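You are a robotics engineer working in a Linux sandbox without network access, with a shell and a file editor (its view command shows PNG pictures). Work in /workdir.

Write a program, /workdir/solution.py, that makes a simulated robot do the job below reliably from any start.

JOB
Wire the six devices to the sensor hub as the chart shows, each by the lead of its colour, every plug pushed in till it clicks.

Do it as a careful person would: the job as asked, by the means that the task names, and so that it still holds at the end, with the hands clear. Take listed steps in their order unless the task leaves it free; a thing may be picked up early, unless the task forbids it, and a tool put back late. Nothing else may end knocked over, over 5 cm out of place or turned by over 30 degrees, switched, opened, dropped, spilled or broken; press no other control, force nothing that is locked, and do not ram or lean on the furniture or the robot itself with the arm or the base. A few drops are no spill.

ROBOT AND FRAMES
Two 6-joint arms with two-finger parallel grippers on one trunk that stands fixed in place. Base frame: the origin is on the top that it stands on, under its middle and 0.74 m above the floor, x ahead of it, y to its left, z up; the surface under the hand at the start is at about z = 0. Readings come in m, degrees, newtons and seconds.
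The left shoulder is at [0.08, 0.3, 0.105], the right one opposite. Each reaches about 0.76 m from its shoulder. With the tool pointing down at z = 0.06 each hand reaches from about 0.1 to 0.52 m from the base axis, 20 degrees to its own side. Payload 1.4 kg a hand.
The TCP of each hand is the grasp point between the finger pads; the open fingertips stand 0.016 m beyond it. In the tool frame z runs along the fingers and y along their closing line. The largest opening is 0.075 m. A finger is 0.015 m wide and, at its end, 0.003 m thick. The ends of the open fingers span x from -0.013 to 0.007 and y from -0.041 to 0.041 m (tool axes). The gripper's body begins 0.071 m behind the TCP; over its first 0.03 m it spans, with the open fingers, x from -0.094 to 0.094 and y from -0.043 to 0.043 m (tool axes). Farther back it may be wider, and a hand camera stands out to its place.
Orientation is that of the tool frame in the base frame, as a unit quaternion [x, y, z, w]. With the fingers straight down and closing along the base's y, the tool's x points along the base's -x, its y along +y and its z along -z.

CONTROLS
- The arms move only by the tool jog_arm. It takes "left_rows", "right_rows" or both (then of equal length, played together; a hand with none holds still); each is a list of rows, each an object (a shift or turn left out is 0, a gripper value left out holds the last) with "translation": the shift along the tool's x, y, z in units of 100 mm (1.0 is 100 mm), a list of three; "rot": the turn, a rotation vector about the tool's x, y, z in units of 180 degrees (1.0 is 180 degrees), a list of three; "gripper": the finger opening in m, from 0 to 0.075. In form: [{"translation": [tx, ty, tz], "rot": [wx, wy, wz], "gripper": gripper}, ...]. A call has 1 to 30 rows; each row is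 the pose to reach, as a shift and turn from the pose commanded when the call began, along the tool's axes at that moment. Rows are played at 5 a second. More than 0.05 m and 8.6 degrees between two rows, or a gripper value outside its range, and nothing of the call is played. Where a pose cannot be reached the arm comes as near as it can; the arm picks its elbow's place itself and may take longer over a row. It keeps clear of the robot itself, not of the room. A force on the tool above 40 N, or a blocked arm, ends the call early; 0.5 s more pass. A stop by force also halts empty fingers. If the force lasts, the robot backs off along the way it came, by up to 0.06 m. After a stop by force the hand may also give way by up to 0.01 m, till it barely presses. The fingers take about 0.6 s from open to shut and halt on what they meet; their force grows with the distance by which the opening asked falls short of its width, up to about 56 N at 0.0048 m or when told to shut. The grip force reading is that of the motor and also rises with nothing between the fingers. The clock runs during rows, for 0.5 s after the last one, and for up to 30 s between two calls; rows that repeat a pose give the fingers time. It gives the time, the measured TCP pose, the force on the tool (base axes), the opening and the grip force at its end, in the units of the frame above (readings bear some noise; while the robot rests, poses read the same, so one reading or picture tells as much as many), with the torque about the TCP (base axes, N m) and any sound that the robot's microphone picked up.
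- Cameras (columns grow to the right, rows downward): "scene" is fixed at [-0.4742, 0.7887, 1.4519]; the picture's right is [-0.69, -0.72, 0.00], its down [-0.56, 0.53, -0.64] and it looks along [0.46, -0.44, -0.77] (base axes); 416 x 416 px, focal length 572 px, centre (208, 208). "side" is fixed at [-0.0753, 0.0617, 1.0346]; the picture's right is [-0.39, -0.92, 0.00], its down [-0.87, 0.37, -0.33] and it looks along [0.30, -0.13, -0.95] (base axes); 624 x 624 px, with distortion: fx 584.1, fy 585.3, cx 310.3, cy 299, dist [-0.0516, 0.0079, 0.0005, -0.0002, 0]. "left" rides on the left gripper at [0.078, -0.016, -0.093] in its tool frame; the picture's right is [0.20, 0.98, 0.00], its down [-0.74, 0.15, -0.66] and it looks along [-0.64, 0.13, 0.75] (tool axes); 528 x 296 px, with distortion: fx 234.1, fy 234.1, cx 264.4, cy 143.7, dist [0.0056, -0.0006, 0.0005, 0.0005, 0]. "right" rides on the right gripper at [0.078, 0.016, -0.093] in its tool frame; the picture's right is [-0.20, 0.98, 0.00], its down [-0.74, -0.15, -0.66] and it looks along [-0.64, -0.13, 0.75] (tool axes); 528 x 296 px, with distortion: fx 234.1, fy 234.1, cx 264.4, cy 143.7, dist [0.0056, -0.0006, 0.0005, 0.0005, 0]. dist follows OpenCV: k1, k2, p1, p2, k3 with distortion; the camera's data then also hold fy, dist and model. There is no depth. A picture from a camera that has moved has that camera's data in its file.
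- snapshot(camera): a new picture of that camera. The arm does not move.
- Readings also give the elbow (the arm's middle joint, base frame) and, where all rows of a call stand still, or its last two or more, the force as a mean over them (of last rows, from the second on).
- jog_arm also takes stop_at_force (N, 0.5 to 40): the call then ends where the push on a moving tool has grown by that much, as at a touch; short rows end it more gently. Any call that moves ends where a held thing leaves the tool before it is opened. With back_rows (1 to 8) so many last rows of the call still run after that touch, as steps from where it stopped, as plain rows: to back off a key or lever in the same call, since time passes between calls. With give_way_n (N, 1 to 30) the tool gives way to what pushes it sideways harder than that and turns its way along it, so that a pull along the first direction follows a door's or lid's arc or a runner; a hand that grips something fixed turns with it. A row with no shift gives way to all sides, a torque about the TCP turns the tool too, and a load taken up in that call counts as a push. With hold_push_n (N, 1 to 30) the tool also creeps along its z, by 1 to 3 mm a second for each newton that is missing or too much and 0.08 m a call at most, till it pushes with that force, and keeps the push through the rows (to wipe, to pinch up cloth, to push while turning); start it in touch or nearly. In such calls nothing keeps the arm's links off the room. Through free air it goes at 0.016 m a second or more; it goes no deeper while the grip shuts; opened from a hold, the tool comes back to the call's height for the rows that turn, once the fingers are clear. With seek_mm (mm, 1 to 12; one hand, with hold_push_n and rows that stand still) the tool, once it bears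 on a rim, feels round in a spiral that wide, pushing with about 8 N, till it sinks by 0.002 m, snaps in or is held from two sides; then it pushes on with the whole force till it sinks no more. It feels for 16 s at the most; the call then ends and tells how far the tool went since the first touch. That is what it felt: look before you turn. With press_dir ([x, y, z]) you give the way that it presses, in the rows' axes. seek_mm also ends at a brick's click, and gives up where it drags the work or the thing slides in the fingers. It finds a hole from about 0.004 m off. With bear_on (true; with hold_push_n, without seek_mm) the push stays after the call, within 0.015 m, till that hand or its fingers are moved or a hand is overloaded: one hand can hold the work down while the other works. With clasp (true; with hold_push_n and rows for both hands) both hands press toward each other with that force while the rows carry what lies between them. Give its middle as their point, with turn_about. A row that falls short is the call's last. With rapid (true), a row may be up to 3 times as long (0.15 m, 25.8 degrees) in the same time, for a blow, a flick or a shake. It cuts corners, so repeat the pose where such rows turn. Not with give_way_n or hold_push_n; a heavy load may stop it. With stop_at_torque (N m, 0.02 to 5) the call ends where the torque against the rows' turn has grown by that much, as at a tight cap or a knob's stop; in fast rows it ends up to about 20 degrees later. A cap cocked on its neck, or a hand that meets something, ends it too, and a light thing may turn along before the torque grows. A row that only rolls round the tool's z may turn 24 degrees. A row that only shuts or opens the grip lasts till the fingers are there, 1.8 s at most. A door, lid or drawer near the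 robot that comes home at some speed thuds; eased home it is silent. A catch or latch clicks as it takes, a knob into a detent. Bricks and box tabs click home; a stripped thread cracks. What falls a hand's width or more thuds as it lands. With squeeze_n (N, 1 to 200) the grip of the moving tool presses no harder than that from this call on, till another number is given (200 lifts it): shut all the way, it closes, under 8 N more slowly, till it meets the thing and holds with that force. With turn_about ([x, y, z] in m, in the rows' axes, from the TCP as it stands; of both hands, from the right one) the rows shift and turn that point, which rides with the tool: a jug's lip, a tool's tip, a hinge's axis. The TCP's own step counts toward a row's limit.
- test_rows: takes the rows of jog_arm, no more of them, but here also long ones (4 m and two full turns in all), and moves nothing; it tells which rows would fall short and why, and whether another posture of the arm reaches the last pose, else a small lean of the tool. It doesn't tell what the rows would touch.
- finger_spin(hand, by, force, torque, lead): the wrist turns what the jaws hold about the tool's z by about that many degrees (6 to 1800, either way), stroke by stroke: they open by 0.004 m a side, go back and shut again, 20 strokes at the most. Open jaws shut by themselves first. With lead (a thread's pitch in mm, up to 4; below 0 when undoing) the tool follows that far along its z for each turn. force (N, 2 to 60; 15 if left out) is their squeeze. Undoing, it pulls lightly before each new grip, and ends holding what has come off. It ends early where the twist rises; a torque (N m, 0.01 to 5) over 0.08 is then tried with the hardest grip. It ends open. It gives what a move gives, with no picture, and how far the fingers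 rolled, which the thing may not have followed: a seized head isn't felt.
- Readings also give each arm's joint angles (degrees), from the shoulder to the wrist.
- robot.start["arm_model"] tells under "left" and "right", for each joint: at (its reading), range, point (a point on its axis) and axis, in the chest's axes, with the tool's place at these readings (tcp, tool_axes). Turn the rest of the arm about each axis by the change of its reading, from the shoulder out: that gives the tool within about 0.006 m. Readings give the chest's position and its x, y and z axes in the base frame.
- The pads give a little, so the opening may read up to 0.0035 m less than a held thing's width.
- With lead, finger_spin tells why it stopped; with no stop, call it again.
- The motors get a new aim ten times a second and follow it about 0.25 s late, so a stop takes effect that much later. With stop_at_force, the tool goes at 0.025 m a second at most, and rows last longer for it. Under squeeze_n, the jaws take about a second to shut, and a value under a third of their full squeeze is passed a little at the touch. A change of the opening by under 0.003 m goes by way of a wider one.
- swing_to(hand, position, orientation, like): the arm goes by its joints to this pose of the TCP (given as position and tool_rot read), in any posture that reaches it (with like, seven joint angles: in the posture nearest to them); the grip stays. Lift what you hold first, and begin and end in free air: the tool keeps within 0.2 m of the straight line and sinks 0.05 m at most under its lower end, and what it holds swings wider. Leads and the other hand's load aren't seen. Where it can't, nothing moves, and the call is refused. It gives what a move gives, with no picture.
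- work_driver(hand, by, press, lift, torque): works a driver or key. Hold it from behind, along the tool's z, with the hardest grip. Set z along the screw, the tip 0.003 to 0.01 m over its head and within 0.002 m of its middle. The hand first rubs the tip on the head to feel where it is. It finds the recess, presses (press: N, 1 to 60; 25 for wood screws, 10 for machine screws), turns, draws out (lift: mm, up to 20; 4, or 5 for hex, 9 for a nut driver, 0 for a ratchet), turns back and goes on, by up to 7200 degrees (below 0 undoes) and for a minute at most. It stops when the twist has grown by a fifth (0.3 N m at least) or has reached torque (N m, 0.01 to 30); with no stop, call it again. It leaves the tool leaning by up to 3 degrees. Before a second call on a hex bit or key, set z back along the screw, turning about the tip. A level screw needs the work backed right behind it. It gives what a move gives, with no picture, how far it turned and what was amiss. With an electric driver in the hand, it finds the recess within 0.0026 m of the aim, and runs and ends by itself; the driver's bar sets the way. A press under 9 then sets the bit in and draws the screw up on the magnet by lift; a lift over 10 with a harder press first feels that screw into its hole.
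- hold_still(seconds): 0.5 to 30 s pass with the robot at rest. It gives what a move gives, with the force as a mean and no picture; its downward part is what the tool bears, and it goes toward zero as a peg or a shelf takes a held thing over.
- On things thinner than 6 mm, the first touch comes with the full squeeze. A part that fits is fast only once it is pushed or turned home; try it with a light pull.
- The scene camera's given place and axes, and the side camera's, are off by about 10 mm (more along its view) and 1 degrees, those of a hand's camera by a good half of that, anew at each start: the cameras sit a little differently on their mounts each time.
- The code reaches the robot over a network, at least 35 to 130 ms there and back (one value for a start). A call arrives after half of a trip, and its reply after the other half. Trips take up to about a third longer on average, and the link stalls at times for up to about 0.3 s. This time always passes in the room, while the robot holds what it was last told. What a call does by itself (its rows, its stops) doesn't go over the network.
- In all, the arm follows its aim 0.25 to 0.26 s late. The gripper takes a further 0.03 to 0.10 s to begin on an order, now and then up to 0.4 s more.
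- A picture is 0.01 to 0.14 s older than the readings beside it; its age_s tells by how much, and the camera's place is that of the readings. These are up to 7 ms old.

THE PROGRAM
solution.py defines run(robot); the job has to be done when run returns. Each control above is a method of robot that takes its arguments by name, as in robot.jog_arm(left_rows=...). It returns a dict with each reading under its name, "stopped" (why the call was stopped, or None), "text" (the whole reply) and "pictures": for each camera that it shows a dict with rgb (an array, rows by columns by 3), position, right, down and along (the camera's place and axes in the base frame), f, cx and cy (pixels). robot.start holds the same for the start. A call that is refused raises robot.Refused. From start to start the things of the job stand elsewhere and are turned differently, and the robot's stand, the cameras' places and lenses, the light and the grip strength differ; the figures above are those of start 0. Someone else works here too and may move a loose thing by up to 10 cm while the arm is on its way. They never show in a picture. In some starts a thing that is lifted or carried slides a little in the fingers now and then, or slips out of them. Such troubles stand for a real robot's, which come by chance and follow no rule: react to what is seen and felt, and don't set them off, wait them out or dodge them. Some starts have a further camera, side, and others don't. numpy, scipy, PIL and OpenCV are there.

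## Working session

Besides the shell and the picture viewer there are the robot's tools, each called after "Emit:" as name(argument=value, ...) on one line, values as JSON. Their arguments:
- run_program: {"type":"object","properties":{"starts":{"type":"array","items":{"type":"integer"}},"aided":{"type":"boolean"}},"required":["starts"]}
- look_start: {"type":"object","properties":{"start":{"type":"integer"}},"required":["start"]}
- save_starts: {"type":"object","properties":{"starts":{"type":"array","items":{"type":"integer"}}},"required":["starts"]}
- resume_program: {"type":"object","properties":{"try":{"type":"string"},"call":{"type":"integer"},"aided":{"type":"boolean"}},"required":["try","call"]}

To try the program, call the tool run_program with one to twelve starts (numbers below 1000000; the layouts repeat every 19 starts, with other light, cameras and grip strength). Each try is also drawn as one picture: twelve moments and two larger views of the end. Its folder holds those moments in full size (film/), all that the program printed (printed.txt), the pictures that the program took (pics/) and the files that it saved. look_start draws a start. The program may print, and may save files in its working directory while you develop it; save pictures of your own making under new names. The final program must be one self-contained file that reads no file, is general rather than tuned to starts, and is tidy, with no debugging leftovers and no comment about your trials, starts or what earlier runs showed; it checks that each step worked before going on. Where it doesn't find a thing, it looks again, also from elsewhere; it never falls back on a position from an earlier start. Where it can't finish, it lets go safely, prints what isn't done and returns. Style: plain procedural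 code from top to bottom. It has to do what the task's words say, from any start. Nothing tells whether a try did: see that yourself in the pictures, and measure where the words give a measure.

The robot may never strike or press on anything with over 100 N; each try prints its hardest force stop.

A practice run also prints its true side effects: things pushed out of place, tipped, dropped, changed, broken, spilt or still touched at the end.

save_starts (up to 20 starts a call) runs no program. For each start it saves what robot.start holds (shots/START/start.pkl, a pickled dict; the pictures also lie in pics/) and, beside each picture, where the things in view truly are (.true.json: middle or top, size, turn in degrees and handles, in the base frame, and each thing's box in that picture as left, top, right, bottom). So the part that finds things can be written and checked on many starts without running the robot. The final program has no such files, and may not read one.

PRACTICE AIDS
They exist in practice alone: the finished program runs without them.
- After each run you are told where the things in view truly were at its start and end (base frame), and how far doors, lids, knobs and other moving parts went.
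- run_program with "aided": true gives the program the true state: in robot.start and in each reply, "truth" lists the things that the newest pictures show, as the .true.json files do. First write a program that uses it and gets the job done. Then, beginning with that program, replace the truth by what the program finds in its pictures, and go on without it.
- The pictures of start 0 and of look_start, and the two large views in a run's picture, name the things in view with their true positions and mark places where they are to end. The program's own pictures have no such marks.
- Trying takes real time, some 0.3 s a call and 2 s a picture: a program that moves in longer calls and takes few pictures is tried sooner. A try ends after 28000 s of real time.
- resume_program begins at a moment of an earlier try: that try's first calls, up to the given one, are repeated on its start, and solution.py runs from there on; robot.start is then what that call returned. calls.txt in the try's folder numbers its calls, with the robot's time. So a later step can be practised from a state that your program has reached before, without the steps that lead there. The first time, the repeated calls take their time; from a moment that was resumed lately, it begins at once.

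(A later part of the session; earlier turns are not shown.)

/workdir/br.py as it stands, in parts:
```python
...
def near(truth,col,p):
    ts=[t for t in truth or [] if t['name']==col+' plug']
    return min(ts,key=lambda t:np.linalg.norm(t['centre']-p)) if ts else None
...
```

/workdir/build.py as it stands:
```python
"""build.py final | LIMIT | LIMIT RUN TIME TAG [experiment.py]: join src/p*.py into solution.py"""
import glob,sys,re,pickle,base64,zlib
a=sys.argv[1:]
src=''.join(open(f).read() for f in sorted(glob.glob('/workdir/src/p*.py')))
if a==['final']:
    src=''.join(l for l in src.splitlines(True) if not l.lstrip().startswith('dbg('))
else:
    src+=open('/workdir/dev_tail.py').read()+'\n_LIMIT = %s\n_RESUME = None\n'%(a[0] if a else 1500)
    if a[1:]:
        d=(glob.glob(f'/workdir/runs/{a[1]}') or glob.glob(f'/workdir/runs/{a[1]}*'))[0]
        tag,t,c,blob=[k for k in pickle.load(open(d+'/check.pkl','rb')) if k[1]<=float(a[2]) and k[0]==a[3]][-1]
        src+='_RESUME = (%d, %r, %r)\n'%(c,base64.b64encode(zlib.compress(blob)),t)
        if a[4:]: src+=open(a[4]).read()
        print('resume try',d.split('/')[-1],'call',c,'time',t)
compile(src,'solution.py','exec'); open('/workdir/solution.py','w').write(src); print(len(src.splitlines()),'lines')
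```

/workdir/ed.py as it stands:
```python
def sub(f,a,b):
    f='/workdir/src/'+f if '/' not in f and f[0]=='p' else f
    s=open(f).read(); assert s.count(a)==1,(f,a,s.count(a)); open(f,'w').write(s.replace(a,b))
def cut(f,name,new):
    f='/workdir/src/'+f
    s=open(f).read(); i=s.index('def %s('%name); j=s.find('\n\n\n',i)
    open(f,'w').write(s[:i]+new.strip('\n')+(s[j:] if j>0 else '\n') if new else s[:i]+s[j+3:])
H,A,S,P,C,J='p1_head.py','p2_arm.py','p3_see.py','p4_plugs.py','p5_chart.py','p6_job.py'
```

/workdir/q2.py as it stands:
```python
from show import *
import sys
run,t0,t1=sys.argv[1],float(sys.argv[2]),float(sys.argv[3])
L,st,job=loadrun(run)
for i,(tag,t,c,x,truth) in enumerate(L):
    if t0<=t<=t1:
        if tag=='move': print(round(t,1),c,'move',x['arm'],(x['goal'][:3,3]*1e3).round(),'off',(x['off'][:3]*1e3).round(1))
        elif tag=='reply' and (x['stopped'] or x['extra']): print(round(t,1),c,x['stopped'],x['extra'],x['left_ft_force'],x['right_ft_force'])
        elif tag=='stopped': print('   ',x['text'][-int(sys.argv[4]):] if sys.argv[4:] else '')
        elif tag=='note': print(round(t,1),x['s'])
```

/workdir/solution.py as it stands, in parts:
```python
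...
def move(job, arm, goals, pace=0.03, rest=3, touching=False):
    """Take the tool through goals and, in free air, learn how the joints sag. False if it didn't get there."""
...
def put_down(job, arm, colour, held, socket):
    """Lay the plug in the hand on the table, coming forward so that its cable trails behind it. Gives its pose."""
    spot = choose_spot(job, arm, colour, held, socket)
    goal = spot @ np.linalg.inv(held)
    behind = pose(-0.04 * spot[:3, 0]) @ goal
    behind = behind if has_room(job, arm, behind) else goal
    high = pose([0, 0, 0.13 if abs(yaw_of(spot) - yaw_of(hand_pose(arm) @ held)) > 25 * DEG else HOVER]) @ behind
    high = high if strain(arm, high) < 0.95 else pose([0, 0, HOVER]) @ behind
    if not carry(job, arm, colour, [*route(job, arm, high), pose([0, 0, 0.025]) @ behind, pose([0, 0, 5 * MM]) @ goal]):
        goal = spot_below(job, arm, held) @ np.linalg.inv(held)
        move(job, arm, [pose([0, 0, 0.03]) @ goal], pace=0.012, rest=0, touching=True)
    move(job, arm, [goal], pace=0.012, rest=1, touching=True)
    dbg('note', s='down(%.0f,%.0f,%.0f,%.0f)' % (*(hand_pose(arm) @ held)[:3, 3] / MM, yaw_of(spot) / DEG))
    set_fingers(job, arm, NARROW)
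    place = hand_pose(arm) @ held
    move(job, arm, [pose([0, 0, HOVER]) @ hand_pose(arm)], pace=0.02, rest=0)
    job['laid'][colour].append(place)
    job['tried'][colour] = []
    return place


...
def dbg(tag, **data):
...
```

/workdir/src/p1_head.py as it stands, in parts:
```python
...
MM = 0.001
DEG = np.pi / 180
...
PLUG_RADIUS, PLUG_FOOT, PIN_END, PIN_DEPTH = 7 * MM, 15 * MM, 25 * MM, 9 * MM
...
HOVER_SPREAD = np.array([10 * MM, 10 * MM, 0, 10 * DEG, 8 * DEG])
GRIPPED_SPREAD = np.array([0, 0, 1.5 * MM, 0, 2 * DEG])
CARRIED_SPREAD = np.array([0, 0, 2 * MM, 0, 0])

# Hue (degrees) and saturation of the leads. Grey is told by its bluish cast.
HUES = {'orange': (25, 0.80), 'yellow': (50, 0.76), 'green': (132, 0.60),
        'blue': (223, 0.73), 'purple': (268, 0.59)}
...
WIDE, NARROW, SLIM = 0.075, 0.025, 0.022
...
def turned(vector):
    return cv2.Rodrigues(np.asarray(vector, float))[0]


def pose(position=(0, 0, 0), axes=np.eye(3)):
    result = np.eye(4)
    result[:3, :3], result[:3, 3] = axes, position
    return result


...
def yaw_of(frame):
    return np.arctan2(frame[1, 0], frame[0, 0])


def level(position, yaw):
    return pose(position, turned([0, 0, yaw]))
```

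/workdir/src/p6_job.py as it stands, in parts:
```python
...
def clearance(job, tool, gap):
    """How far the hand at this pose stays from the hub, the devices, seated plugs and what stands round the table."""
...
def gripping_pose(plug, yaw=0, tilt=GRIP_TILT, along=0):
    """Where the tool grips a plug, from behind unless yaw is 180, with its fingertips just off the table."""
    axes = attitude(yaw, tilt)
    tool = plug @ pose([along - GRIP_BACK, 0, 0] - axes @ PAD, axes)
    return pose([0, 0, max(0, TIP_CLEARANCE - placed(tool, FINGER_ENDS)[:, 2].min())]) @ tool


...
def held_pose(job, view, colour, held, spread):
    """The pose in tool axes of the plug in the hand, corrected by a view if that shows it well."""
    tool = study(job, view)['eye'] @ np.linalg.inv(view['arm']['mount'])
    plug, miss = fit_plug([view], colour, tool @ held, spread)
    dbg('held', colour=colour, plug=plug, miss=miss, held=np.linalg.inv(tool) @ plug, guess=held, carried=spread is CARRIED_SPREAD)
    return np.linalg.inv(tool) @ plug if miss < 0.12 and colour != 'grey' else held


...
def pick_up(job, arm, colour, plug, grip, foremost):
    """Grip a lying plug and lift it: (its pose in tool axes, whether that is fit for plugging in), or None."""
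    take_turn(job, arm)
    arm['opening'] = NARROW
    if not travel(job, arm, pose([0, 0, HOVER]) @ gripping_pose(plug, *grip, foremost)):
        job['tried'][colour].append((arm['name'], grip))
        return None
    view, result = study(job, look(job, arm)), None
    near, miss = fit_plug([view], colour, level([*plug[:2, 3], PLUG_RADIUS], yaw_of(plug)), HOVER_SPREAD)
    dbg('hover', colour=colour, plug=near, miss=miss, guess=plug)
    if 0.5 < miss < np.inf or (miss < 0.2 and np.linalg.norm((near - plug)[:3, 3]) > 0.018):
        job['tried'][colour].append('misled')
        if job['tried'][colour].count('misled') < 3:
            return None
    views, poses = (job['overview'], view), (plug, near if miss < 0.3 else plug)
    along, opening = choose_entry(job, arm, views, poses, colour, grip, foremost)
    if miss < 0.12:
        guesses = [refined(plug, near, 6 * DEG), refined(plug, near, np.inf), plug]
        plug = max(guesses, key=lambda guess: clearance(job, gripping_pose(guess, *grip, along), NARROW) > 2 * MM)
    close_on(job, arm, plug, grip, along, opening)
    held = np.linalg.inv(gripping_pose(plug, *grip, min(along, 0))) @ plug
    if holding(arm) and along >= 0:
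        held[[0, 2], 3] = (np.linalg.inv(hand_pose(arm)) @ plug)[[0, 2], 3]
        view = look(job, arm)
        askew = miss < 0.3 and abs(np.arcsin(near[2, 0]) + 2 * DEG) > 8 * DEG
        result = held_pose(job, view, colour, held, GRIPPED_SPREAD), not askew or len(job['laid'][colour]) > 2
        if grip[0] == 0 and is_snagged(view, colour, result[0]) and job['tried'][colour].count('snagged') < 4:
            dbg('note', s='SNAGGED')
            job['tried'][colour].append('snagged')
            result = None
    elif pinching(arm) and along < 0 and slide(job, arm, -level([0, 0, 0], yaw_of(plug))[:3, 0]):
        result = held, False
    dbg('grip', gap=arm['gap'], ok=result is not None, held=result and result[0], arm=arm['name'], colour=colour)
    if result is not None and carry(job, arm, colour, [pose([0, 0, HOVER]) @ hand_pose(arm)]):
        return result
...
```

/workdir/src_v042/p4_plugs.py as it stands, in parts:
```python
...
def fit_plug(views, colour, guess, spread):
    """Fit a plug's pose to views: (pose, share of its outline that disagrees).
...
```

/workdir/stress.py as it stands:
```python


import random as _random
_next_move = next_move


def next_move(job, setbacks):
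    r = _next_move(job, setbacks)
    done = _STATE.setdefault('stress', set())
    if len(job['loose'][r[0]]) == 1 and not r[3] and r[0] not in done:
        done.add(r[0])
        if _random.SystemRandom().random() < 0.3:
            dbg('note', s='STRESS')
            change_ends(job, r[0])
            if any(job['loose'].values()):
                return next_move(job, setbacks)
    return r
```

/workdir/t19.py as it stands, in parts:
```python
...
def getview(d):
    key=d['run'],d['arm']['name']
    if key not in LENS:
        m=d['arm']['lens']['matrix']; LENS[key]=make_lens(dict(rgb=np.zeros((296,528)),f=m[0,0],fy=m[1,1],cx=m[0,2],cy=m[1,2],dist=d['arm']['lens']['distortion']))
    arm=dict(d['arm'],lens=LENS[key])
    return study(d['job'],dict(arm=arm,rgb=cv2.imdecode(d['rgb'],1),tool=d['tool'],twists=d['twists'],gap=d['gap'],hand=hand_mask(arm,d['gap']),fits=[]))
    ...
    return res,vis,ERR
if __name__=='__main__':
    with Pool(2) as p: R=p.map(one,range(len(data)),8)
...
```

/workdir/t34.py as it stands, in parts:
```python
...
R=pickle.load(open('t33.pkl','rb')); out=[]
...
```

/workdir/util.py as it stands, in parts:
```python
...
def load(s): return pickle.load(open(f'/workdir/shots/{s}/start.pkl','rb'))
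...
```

```bash
cd /workdir && cat > t41.py <<'E'
# hover fit: pitch against the truth
from t19 import *
import t19
data=t19.data=pickle.load(open('t40.pkl','rb'))
def true_dip(d):
    t=d['truth']; g=d['f']['guess']; c=np.array(t['centre'])
    tail=[np.array(q) for l in d['lead'] for q in l['corners'] if 0.018<np.linalg.norm(np.array(q)-c)<0.032 and (np.array(q)-c)@g[:3,0]<0]
    mag=abs(90-t['tilt'])
    return mag*(np.sign(tail[0][2]-c[2]) if tail else (1 if mag<3 else np.nan))
def one(i):
    d=data[i]; v=getview(d); g=d['f']['guess']; col=d['f']['colour']; out=[]
    for dip in (0,20,35,-20):
        guess=level([*g[:2,3],PLUG_RADIUS+PLUG_FOOT*abs(dip)*DEG],yaw_of(g))@pose([-abs(dip)*0.2*MM,0,0],turned([0,dip*DEG,0]))
        p,m=fit_plug([v],col,guess,HOVER_SPREAD*(1,1,1,1,1))
        out+=[m,-np.arcsin(p[2,0])/DEG-2]
    return [true_dip(d),abs(90-d['truth']['tilt']),d['truth']['centre'][2]/MM,*out]
if __name__=='__main__':
    with Pool(2) as p: R=np.array(p.map(one,range(len(data)),8))
    pickle.dump(R,open('t41.pkl','wb'))
    for i in np.argsort(-R[:,1]):
        if R[i,1]>6 or R[i,3]-R[i,5::2].min()>0.02: print(i,data[i]['run'][1:].replace('_start',':'),data[i]['k'],data[i]['f']['colour'][:4],'true %3.0f (%d) z%2.0f |'%tuple(R[i,:3]),' | '.join('%.2f %3.0f'%tuple(R[i,j:j+2]) for j in (3,5,7,9)))
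E
time python3 t41.py
```

```text
265 42:184 100 grey true  48 (48) z19 | 0.28  11 | 0.21  32 | 0.49  27 | 0.30 -13
264 42:184 98 grey true  46 (46) z18 | 0.31  12 | 0.20  31 | 0.47  28 | 0.23  -9
266 42:184 103 grey true  42 (42) z18 | 0.14  14 | 0.06  35 | 0.19  44 | 0.17  14
267 42:184 105 grey true  42 (42) z18 | 0.16  10 | 0.15  37 | 0.30  47 | 0.43 -33
268 42:184 107 grey true  42 (42) z18 | 0.51 -13 | 0.37  11 | 0.47  52 | 0.32 -38
209 41:76 101 grey true nan (35) z15 | 0.09   1 | 0.08  11 | 0.08  24 | 0.12 -22
263 42:184 90 grey true  32 (32) z14 | inf   0 | inf  22 | inf  30 | inf -14
139 38:59 185 yell true  30 (30) z14 | 0.17  15 | 0.17   8 | 0.24  24 | 0.39  -1
208 41:76 99 grey true nan (28) z13 | 0.16 -10 | 0.12   8 | 0.11  39 | 0.19 -20
207 41:76 93 grey true  28 (28) z13 | 0.07  24 | 0.05  28 | 0.12  26 | 0.50  -4
269 42:184 119 grey true  27 (27) z13 | 0.08  16 | 0.09  15 | 0.13  34 | 0.24  10
217 41:76 140 grey true nan (27) z13 | 0.33   5 | 0.18  26 | 0.12  35 | 0.56 -28
3 37:104 48 yell true  27 (27) z13 | 0.21   9 | 0.14  22 | 0.08  33 | 0.18  15
303 42:75 99 grey true  27 (27) z13 | 0.11  22 | 0.10  24 | 0.12  33 | 0.17  20
261 42:184 68 grey true  27 (27) z13 | 0.42   6 | 0.04  25 | 0.02  28 | 0.23  22
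210 41:76 103 grey true nan (27) z13 | 0.11  -8 | 0.10  15 | 0.36  35 | 0.14 -20
226 41:76 201 grey true  27 (27) z13 | 0.13  -5 | 0.11   8 | 0.36  33 | 0.16 -18
218 41:76 143 grey true  27 (27) z13 | 0.31  -6 | 0.03  25 | 0.19  32 | 0.35 -12
140 38:59 187 yell true  27 (27) z13 | 0.53  -4 | 0.29  29 | 0.33  27 | 0.56 -21
138 38:59 180 yell true nan (27) z13 | 0.33 -15 | 0.29   8 | 0.22  26 | 0.33 -16
141 38:59 210 yell true  27 (27) z13 | 0.25 -13 | 0.32  10 | 0.33  33 | 0.34 -21
116 38:56 91 yell true  27 (27) z13 | 0.33   3 | 0.19  31 | 0.30  32 | 0.45 -13
173 41:68 104 blue true  27 (27) z13 | 0.15  23 | 0.15  26 | 0.30  34 | 0.18  22
59 37:45 42 yell true  27 (27) z13 | 0.22  22 | 0.15  26 | 0.06  32 | 0.20  25
302 42:75 87 grey true  24 (24) z12 | 0.26  -5 | 0.06  21 | 0.25  33 | 0.37 -25
91 38:52 90 gree true  24 (24) z12 | 0.21   6 | 0.32  16 | 0.22  33 | 0.26  -9
224 41:76 192 grey true  22 (22) z17 | 0.12  13 | 0.13  16 | 0.27  24 | 0.14  -1
92 38:52 92 gree true  22 (22) z12 | 0.26   9 | 0.27  18 | 0.33  33 | 0.29  -4
111 38:56 78 grey true  21 (21) z12 | inf   8 | inf  21 | inf  28 | inf -16
165 41:68 59 grey true  19 (19) z11 | 0.28   4 | 0.29  17 | 0.27  33 | 0.41 -18
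88 38:52 84 gree true  19 (19) z11 | 0.25   5 | 0.20  19 | 0.32  31 | 0.26 -18
6 37:104 102 blue true  19 (19) z11 | 0.13  -0 | 0.09  18 | 0.26  33 | 0.28 -22
131 38:59 162 yell true nan (19) z11 | 0.49  -3 | 0.38  19 | 0.42  32 | 0.54 -21
5 37:104 100 blue true  18 (18) z11 | 0.16  -1 | 0.08  17 | 0.26  33 | 0.30 -28
190 41:75 96 grey true  18 (18) z11 | 0.24  -5 | 0.04  17 | 0.15  33 | 0.39 -22
89 38:52 86 gree true  18 (18) z11 | 0.09   9 | 0.05  18 | 0.25  33 | 0.24 -18
301 42:75 75 grey true  18 (18) z11 | 0.18  -1 | 0.06  20 | 0.22  33 | 0.23 -21
213 41:76 123 grey true -17 (17) z11 | 0.10  -7 | 0.10  10 | 0.32  33 | 0.15 -21
41 37:162 92 blue true  17 (17) z11 | 0.16   4 | 0.13  18 | 0.33  33 | 0.19 -21
132 38:59 164 yell true nan (16) z11 | 0.19 -18 | 0.07  18 | 0.34  33 | 0.19 -26
113 38:56 82 grey true  16 (16) z11 | 0.56   2 | 0.44  23 | 0.45  32 | 0.62 -18
114 38:56 84 grey true  16 (16) z11 | 0.57   3 | 0.56  19 | 0.39  31 | 0.64 -17
112 38:56 80 grey true  16 (16) z11 | 0.51   2 | 0.51  20 | 0.49  31 | 0.57 -19
172 41:68 101 blue true nan (15) z10 | 0.02   9 | 0.01  16 | 0.38  33 | 0.21  -5
231 41:80 51 blue true  15 (15) z11 | 0.13   2 | 0.08  16 | 0.38  31 | 0.23 -11
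87 38:52 77 gree true  15 (15) z11 | 0.19   7 | 0.17  18 | 0.38  32 | 0.23 -20
225 41:76 194 grey true  15 (15) z16 | 0.23   9 | 0.25  17 | 0.66  32 | 0.30 -12
8 37:104 106 blue true  15 (15) z10 | 0.06   5 | 0.03  16 | 0.19  33 | 0.16 -24
299 42:75 69 grey true  15 (15) z11 | 0.06  12 | 0.04  18 | 0.38  33 | 0.28  -5
94 38:52 98 gree true  14 (14) z10 | 0.08   6 | 0.04  18 | 0.21  33 | 0.28 -20
90 38:52 88 gree true  14 (14) z10 | 0.17  10 | 0.17  18 | 0.36  32 | 0.23 -19
93 38:52 96 gree true  14 (14) z10 | 0.06   6 | 0.03  17 | 0.24  33 | 0.26 -21
189 41:75 86 yell true  14 (14) z10 | 0.13 -10 | 0.02  11 | 0.15  34 | 0.21 -22
7 37:104 104 blue true  14 (14) z10 | 0.09   3 | 0.08  17 | 0.33  33 | 0.16 -22
219 41:76 163 grey true -13 (13) z15 | 0.09 -11 | 0.05   4 | 0.31  33 | 0.17 -23
196 41:75 134 oran true  13 (13) z10 | 0.41 -10 | 0.33  18 | 0.23  32 | 0.43 -14
164 41:68 57 grey true  13 (13) z10 | 0.17   1 | 0.20  17 | inf  33 | 0.28 -18
289 42:192 88 grey true  13 (13) z10 | 0.19   8 | 0.13  19 | 0.24  32 | 0.30 -14
134 38:59 172 yell true nan (13) z10 | 0.39 -12 | 0.43  21 | 0.39  35 | 0.46 -29
308 42:75 125 oran true nan (13) z10 | 0.26 -11 | 0.20  11 | 0.33  33 | 0.29 -21
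137 38:59 178 yell true nan (12) z10 | 0.23  -6 | 0.38  11 | 0.44  33 | 0.29 -13
307 42:75 118 grey true nan (12) z10 | 0.42 -13 | 0.21  18 | 0.61  47 | 0.49 -26
223 41:76 190 grey true -12 (12) z15 | 0.18 -13 | 0.13  25 | 0.10  43 | 0.30 -22
136 38:59 176 yell true nan (12) z10 | 0.26  -5 | 0.27  12 | 0.37  33 | 0.28 -23
187 41:75 82 yell true  12 (12) z10 | 0.15   8 | 0.11  20 | 0.21  32 | 0.46 -20
174 41:68 107 blue true  11 (11) z10 | 0.02  10 | 0.01  15 | 0.32  33 | 0.30 -16
135 38:59 174 yell true nan (11) z10 | 0.21   6 | 0.16  16 | 0.06  31 | 0.30 -14
274 42:185 82 blue true  11 (11) z10 | 0.05   1 | 0.02  18 | 0.45  32 | 0.11 -15
300 42:75 72 grey true  11 (11) z10 | 0.04  10 | 0.05  18 | 0.40  33 | 0.06  13
276 42:186 33 yell true  11 (11) z10 | 0.08  -6 | 0.03  13 | 0.41  33 | 0.12 -10
203 41:76 37 yell true nan (11) z10 | 0.02  10 | 0.02  17 | 0.47  33 | 0.10  -4
106 38:54 88 gree true  10 (10) z 9 | 0.03  11 | 0.04  18 | 0.39  33 | 0.30 -20
110 38:56 68 grey true  10 (10) z 9 | 0.14   5 | 0.14  18 | 0.45  32 | 0.23 -15
254 42:183 89 gree true  10 (10) z 9 | 0.03   7 | 0.03  16 | 0.35  33 | 0.24 -19
163 41:68 55 grey true  10 (10) z 9 | 0.20   2 | 0.22  17 | 0.59  35 | 0.28 -20
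195 41:75 132 oran true  10 (10) z 9 | 0.24   2 | 0.18  16 | 0.58  33 | 0.37 -16
50 37:177 52 grey true -10 (10) z 9 | inf  -3 | inf  16 | inf  32 | inf -21
34 37:151 27 grey true   9 (9) z 9 | 0.17   4 | 0.14  19 | 0.47  32 | 0.24 -21
282 42:187 95 gree true   9 (9) z 9 | 0.01   7 | 0.02  16 | 0.42  32 | 0.11  -9
144 38:59 252 yell true nan (9) z 9 | 0.14   3 | 0.08  16 | 0.50  33 | 0.37 -15
232 41:80 58 blue true  -9 (9) z12 | 0.01 -14 | 0.02  -2 | 0.34  31 | 0.03 -23
222 41:76 182 grey true nan (9) z 9 | inf -15 | 0.19  24 | 0.22  35 | inf -29
60 37:45 45 yell true   9 (9) z 9 | 0.19 -12 | 0.02  15 | 0.36  33 | 0.22 -21
313 42:76 37 yell true   9 (9) z 9 | 0.01   8 | 0.02  15 | 0.45  33 | 0.10 -12
159 41:65 90 blue true   9 (9) z 9 | 0.02   4 | 0.01  15 | 0.43  32 | 0.12 -19
168 41:68 65 grey true   9 (9) z 9 | inf   3 | inf  17 | inf  33 | inf -18
120 38:57 37 yell true   9 (9) z 9 | 0.02   7 | 0.02  16 | 0.37  31 | 0.05   3
241 41:97 35 yell true   8 (8) z 9 | 0.02   6 | 0.01  13 | 0.37  31 | 0.09 -19
166 41:68 61 grey true   8 (8) z 9 | inf   2 | inf  18 | inf  32 | inf -15
184 41:75 66 grey true   8 (8) z 9 | 0.18  11 | 0.19  18 | 0.44  33 | 0.27 -15
121 38:57 39 yell true   8 (8) z 9 | 0.02   6 | 0.02  14 | 0.19  31 | 0.04   2
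295 42:68 86 grey true   8 (8) z 9 | 0.19   4 | 0.24  18 | 0.31  32 | 0.35 -21
9 37:104 108 blue true   8 (8) z 9 | 0.01   1 | 0.04  16 | 0.36  33 | 0.11 -17
4 37:104 51 yell true   8 (8) z 9 | 0.02   7 | 0.02  12 | 0.12  35 | 0.03  -2
51 37:177 54 grey true  -8 (8) z 9 | 0.05  -2 | 0.11  18 | 0.22  33 | 0.10 -21
28 37:128 83 blue true   8 (8) z 9 | 0.01   6 | 0.04  18 | 0.51  31 | inf -21
167 41:68 63 grey true   7 (7) z 9 | inf   2 | inf  17 | inf  32 | inf -17
49 37:177 50 grey true nan (7) z 9 | 0.44   4 | 0.61  21 | 0.95  53 | 1.05 -55
70 38:104 77 gree true   7 (7) z 9 | 0.02   4 | 0.04  17 | 0.38  33 | 0.17 -20
95 38:52 100 gree true nan (7) z 9 | 0.03   4 | 0.03  15 | 0.35  33 | 0.21 -17
169 41:68 67 grey true   7 (7) z 9 | inf  -0 | inf  18 | inf  31 | inf -24
194 41:75 123 oran true   7 (7) z 9 | 0.05   8 | 0.02  17 | 0.37  33 | 0.29 -21
10 37:104 110 blue true   7 (7) z 9 | 0.01   4 | 0.01  12 | 0.37  31 | 0.09 -18
215 41:76 134 grey true   6 (6) z 9 | 0.21  -2 | 0.15  18 | 0.13  30 | 0.33 -20
306 42:75 116 oran true   4 (4) z 8 | 0.55   4 | 0.58  19 | 0.46  29 | 0.47 -15
297 42:75 44 blue true   3 (3) z 8 | 0.14  -9 | 0.03  14 | 0.35  33 | 0.20 -20
191 41:75 99 yell true   3 (3) z 8 | 0.10   2 | 0.06  16 | 0.13  32 | 0.23 -17
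228 41:78 60 grey true   1 (1) z 7 | 0.33  -5 | 0.06  16 | 0.26  31 | 0.34 -13
205 41:76 47 yell true   1 (1) z 7 | 0.16   0 | 0.12  16 | 0.32  33 | 0.16 -12
143 38:59 250 yell true   1 (1) z 7 | 0.28  -2 | 0.18  14 | 0.48  33 | 0.48 -21
128 38:59 84 grey true   0 (0) z 7 | 0.22  -3 | 0.19  17 | inf  32 | 0.20 -20
130 38:59 160 yell true   0 (0) z 7 | 0.11  -4 | 0.06  15 | 0.36  33 | 0.23 -21
133 38:59 167 yell true   0 (0) z 7 | 0.08  -1 | 0.03  14 | 0.40  33 | 0.21 -21
171 41:68 99 blue true   0 (0) z 7 | 0.13  -1 | 0.08  18 | 0.18  33 | 0.15  -7
82 38:52 47 grey true   0 (0) z 7 | 0.27  -3 | 0.32  17 | 0.65  34 | 0.25 -25
234 41:80 84 grey true   0 (0) z 7 | 0.28  -2 | 0.25  19 | 0.74  30 | 0.29 -17
216 41:76 136 grey true   0 (0) z 7 | 0.16  -2 | 0.11  19 | 0.09  30 | 0.37 -21
220 41:76 166 grey true   0 (0) z 7 | 0.47  -2 | 0.46   5 | 0.46  11 | 0.33 -13
211 41:76 111 grey true   0 (0) z 7 | 0.30   7 | 0.27  19 | 0.54  33 | 0.48 -22
259 42:184 64 grey true   0 (0) z 7 | inf  -2 | inf  17 | 0.41  33 | inf -18
260 42:184 66 grey true   0 (0) z 7 | inf  -0 | inf  19 | inf  31 | 0.29 -28
251 42:183 56 blue true   0 (0) z 7 | 0.08  -3 | 0.06  14 | 0.12  32 | 0.11 -18
46 37:177 22 grey true   0 (0) z 7 | 0.14   1 | 0.10  18 | 0.51  32 | 0.32 -20
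309 42:75 142 oran true   0 (0) z 7 | 0.24   0 | 0.20   6 | 0.35  32 | 0.29  -7
310 42:75 152 oran true   0 (0) z 7 | 0.27  -6 | 0.17   8 | 0.39  33 | 0.26  -7/workdir/t41.py:21: RuntimeWarning: invalid value encountered in scalar subtract
  if R[i,1]>6 or R[i,3]-R[i,5::2].min()>0.02: print(i,data[i]['run'][1:].replace('_start',':'),data[i]['k'],data[i]['f']['colour'][:4],'true %3.0f (%d) z%2.0f |'%tuple(R[i,:3]),' | '.join('%.2f %3.0f'%tuple(R[i,j:j+2]) for j in (3,5,7,9)))

real	0m48.307s
user	1m32.535s
sys	0m1.596s
```

```bash
cd /workdir && python3 - <<'E'
from ed import *
cut(J,'refined','''
def dipped(plug, dip):
    """A lying plug with its nose down by dip, as when its cable holds its tail up."""
    return level([*plug[:2, 3], PLUG_RADIUS + PLUG_FOOT * dip], yaw_of(plug)) @ pose(axes=turned([0, dip, 0]))


def near_fit(view, colour, plug):
    """Fit a lying plug to a near view from behind: (pose, miss). It counts as flat unless a dip fits clearly better."""
    best = fit_plug([view], colour, dipped(plug, 0), HOVER_SPREAD)
    for dip in DIPS if best[1] > 0.05 else ():
        fit = fit_plug([view], colour, dipped(plug @ pose([-0.012 * dip, 0, 0]), dip), HOVER_SPREAD)
        best = fit if 1.35 * fit[1] + 0.03 < best[1] else best
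    return best


def refined(plug, near):
    """A lying plug by two fits: its place along by the one from above, the rest by the near one."""
    flat = dipped(near, 0)
    return flat @ pose([(plug - flat)[:3, 3] @ flat[:3, 0], 0, 0])
''')
sub(J,"near, miss = fit_plug([view], colour, level([*plug[:2, 3], PLUG_RADIUS], yaw_of(plug)), HOVER_SPREAD)","near, miss = near_fit(view, colour, plug)")
sub(J,'''    if miss < 0.12:
        guesses = [refined(plug, near, 6 * DEG), refined(plug, near, np.inf), plug]
        plug = max(guesses, key=lambda guess: clearance(job, gripping_pose(guess, *grip, along), NARROW) > 2 * MM)
''','''    dip = -np.arcsin(near[2, 0]) - 2 * DEG if miss < (0.3 if along >= 0 else 0.12) else 0
    flat = refined(plug, near) if miss < 0.12 else plug
    plug = max([dipped(flat, dip * (dip > 6 * DEG)), flat, plug],
               key=lambda guess: clearance(job, gripping_pose(guess, *grip, along), NARROW) > 2 * MM)
''')
sub(J,'''        askew = miss < 0.3 and abs(np.arcsin(near[2, 0]) + 2 * DEG) > 8 * DEG
        result = held_pose(job, view, colour, held, GRIPPED_SPREAD), not askew or len(job['laid'][colour]) > 2
''','''        result = held_pose(job, view, colour, held, GRIPPED_SPREAD), abs(dip) < 8 * DEG or len(job['laid'][colour]) > 2
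''')
sub(H,'''CARRIED_SPREAD = np.array([0, 0, 2 * MM, 0, 0])
''','''CARRIED_SPREAD = np.array([0, 0, 2 * MM, 0, 0])
# The guesses for how far a plug's nose is down, if it doesn't look flat.
DIPS = np.array([20, 33]) * DEG
''')
E
cat > t42.py <<'E'
from t41 import *
def one(i):
    d=data[i]; v=getview(d); p,m=near_fit(v,d['f']['colour'],d['f']['guess'])
    return true_dip(d),-np.arcsin(p[2,0])/DEG-2,m,-np.arcsin(d['f']['plug'][2,0])/DEG-2,d['f']['miss']
with Pool(2) as p: R=np.array(p.map(one,range(len(data)),8))
R=R[~np.isnan(R[:,0])]
for name,k in (('new',1),('old',3)):
    for lo,hi in ((-30,-6),(-6,6),(6,14),(14,60)):
        S=R[(R[:,0]>lo)&(R[:,0]<=hi)]; est=S[:,k]*(S[:,k+1]<0.3)
        print(name,lo,hi,len(S),'askew',(np.abs(est)>8).sum(),'err>10',(np.abs(est*(est>6)-S[:,0])>10).sum())
E
python3 t42.py; python3 q2.py 042_start181 383 394 100 | cut -c1-260;  python3 q2.py 042_start75 1280 1290 100 | cut -c1-260
```

```text
new -30 -6 6 askew 3 err>10 3
new -6 6 214 askew 13 err>10 6
new 6 14 38 askew 11 err>10 5
new 14 60 40 askew 25 err>10 21
old -30 -6 6 askew 3 err>10 3
old -6 6 214 askew 9 err>10 1
old 6 14 38 askew 9 err>10 7
old 14 60 40 askew 16 err>10 31
383.6 328 None {'stops so far': 1} [1.0, 0.2, 0.8] [0.8, -0.4, -0.5]
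384.4 329 None {'stops so far': 1} [-0.6, 0.7, 1.7] [0.0, 0.1, -0.9]
385.1 330 None {'stops so far': 1} [-0.2, 0.5, 1.4] [-0.3, -0.3, 1.0]
386.0 331 None {'stops so far': 1} [1.7, 0.3, 1.2] [0.6, 0.1, -0.2]
386.7 332 None {'stops so far': 1} [-0.6, 0.6, 1.4] [0.2, 0.7, 0.6]
387.5 333 None {'stops so far': 1} [0.5, 1.4, 2.2] [-0.4, 1.1, 0.6]
388.2 334 None {'stops so far': 1} [0.4, -1.1, 0.6] [0.5, 0.7, 0.3]
389.0 335 None {'stops so far': 1} [-4.3, -1.4, 8.5] [0.3, 0.6, 0.3]
389.9 336 None {'stops so far': 1} [-14.5, -2.3, 27.6] [-0.2, 0.1, -0.1]
389.9 336 move left [290. 394.  20.] off [-3.7 -3.9 -2. ]
389.9 down(327,389,6,0)
390.7 337 stopped in row 1 (left hand): the force on the tool passed its limit at 40 N (the readings are from after the stop); the commanded pose is now the measured one {'stops so far': '2, the hardest at 40 N', 'stopped in row 1 (left hand)': 'the force on t
    its limit at 40 N (the readings are from after the stop); the commanded pose is now the measured one
391.8 338 None {'stops so far': '2, the hardest at 40 N'} [-0.1, 1.4, -1.6] [0.1, -0.1, 0.7]
391.8 338 move left [290. 389.  71.] off [-3.   1.5 -2.8]
1280.6 1133 None {'stops so far': 2} [-0.2, -0.7, 1.0] [1.7, 0.2, -0.7]
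1281.4 1134 None {'stops so far': 2} [-0.6, -0.5, 0.4] [0.4, 0.0, 0.5]
1282.2 1135 None {'stops so far': 2} [-0.2, -1.1, 0.6] [0.0, 0.0, -0.2]
1283.0 1136 None {'stops so far': 2} [-2.9, 1.3, -0.9] [-1.0, 0.5, 0.7]
1283.8 1137 None {'stops so far': 2} [-2.5, 1.0, 0.9] [0.6, 0.5, 0.6]
1284.6 1138 None {'stops so far': 2} [-9.6, 0.9, 13.4] [-0.6, 0.0, -0.4]
1285.6 1139 None {'stops so far': 2} [-17.4, 3.6, 31.5] [0.0, 0.1, -0.4]
1285.6 1139 move left [304. 203.  20.] off [-7.4  0.9 -1.6]
1285.6 down(325,204,7,0)
1286.4 1140 stopped in row 1 (left hand): the force on the tool passed its limit at 45 N (the readings are from after the stop); the commanded pose is now the measured one {'stops so far': '3, the hardest at 45 N', 'stopped in row 1 (left hand)': 'the force on
    its limit at 45 N (the readings are from after the stop); the commanded pose is now the measured one
1287.7 1141 None {'stops so far': '3, the hardest at 45 N'} [0.6, -0.9, -2.9] [-0.3, -0.5, 0.6]
1287.7 1141 move left [297. 212.  70.] off [-4.3 -1.  -4.5]
```

```bash
cd /workdir && python3 - <<'E'
from ed import *
sub(J,'''    move(job, arm, [goal], pace=0.012, rest=1, touching=True)
    dbg('note', s='down''','''    if arm['force'][2] < 6:
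        move(job, arm, [goal], pace=0.012, rest=1, touching=True)
    dbg('note', s='down''')
E
python3 lint.py | grep -v shadows; cp -r src src_v043; python3 build.py 2400 && cat stress.py >> solution.py
```

```text
unused top set()
long []
1822 lines
```

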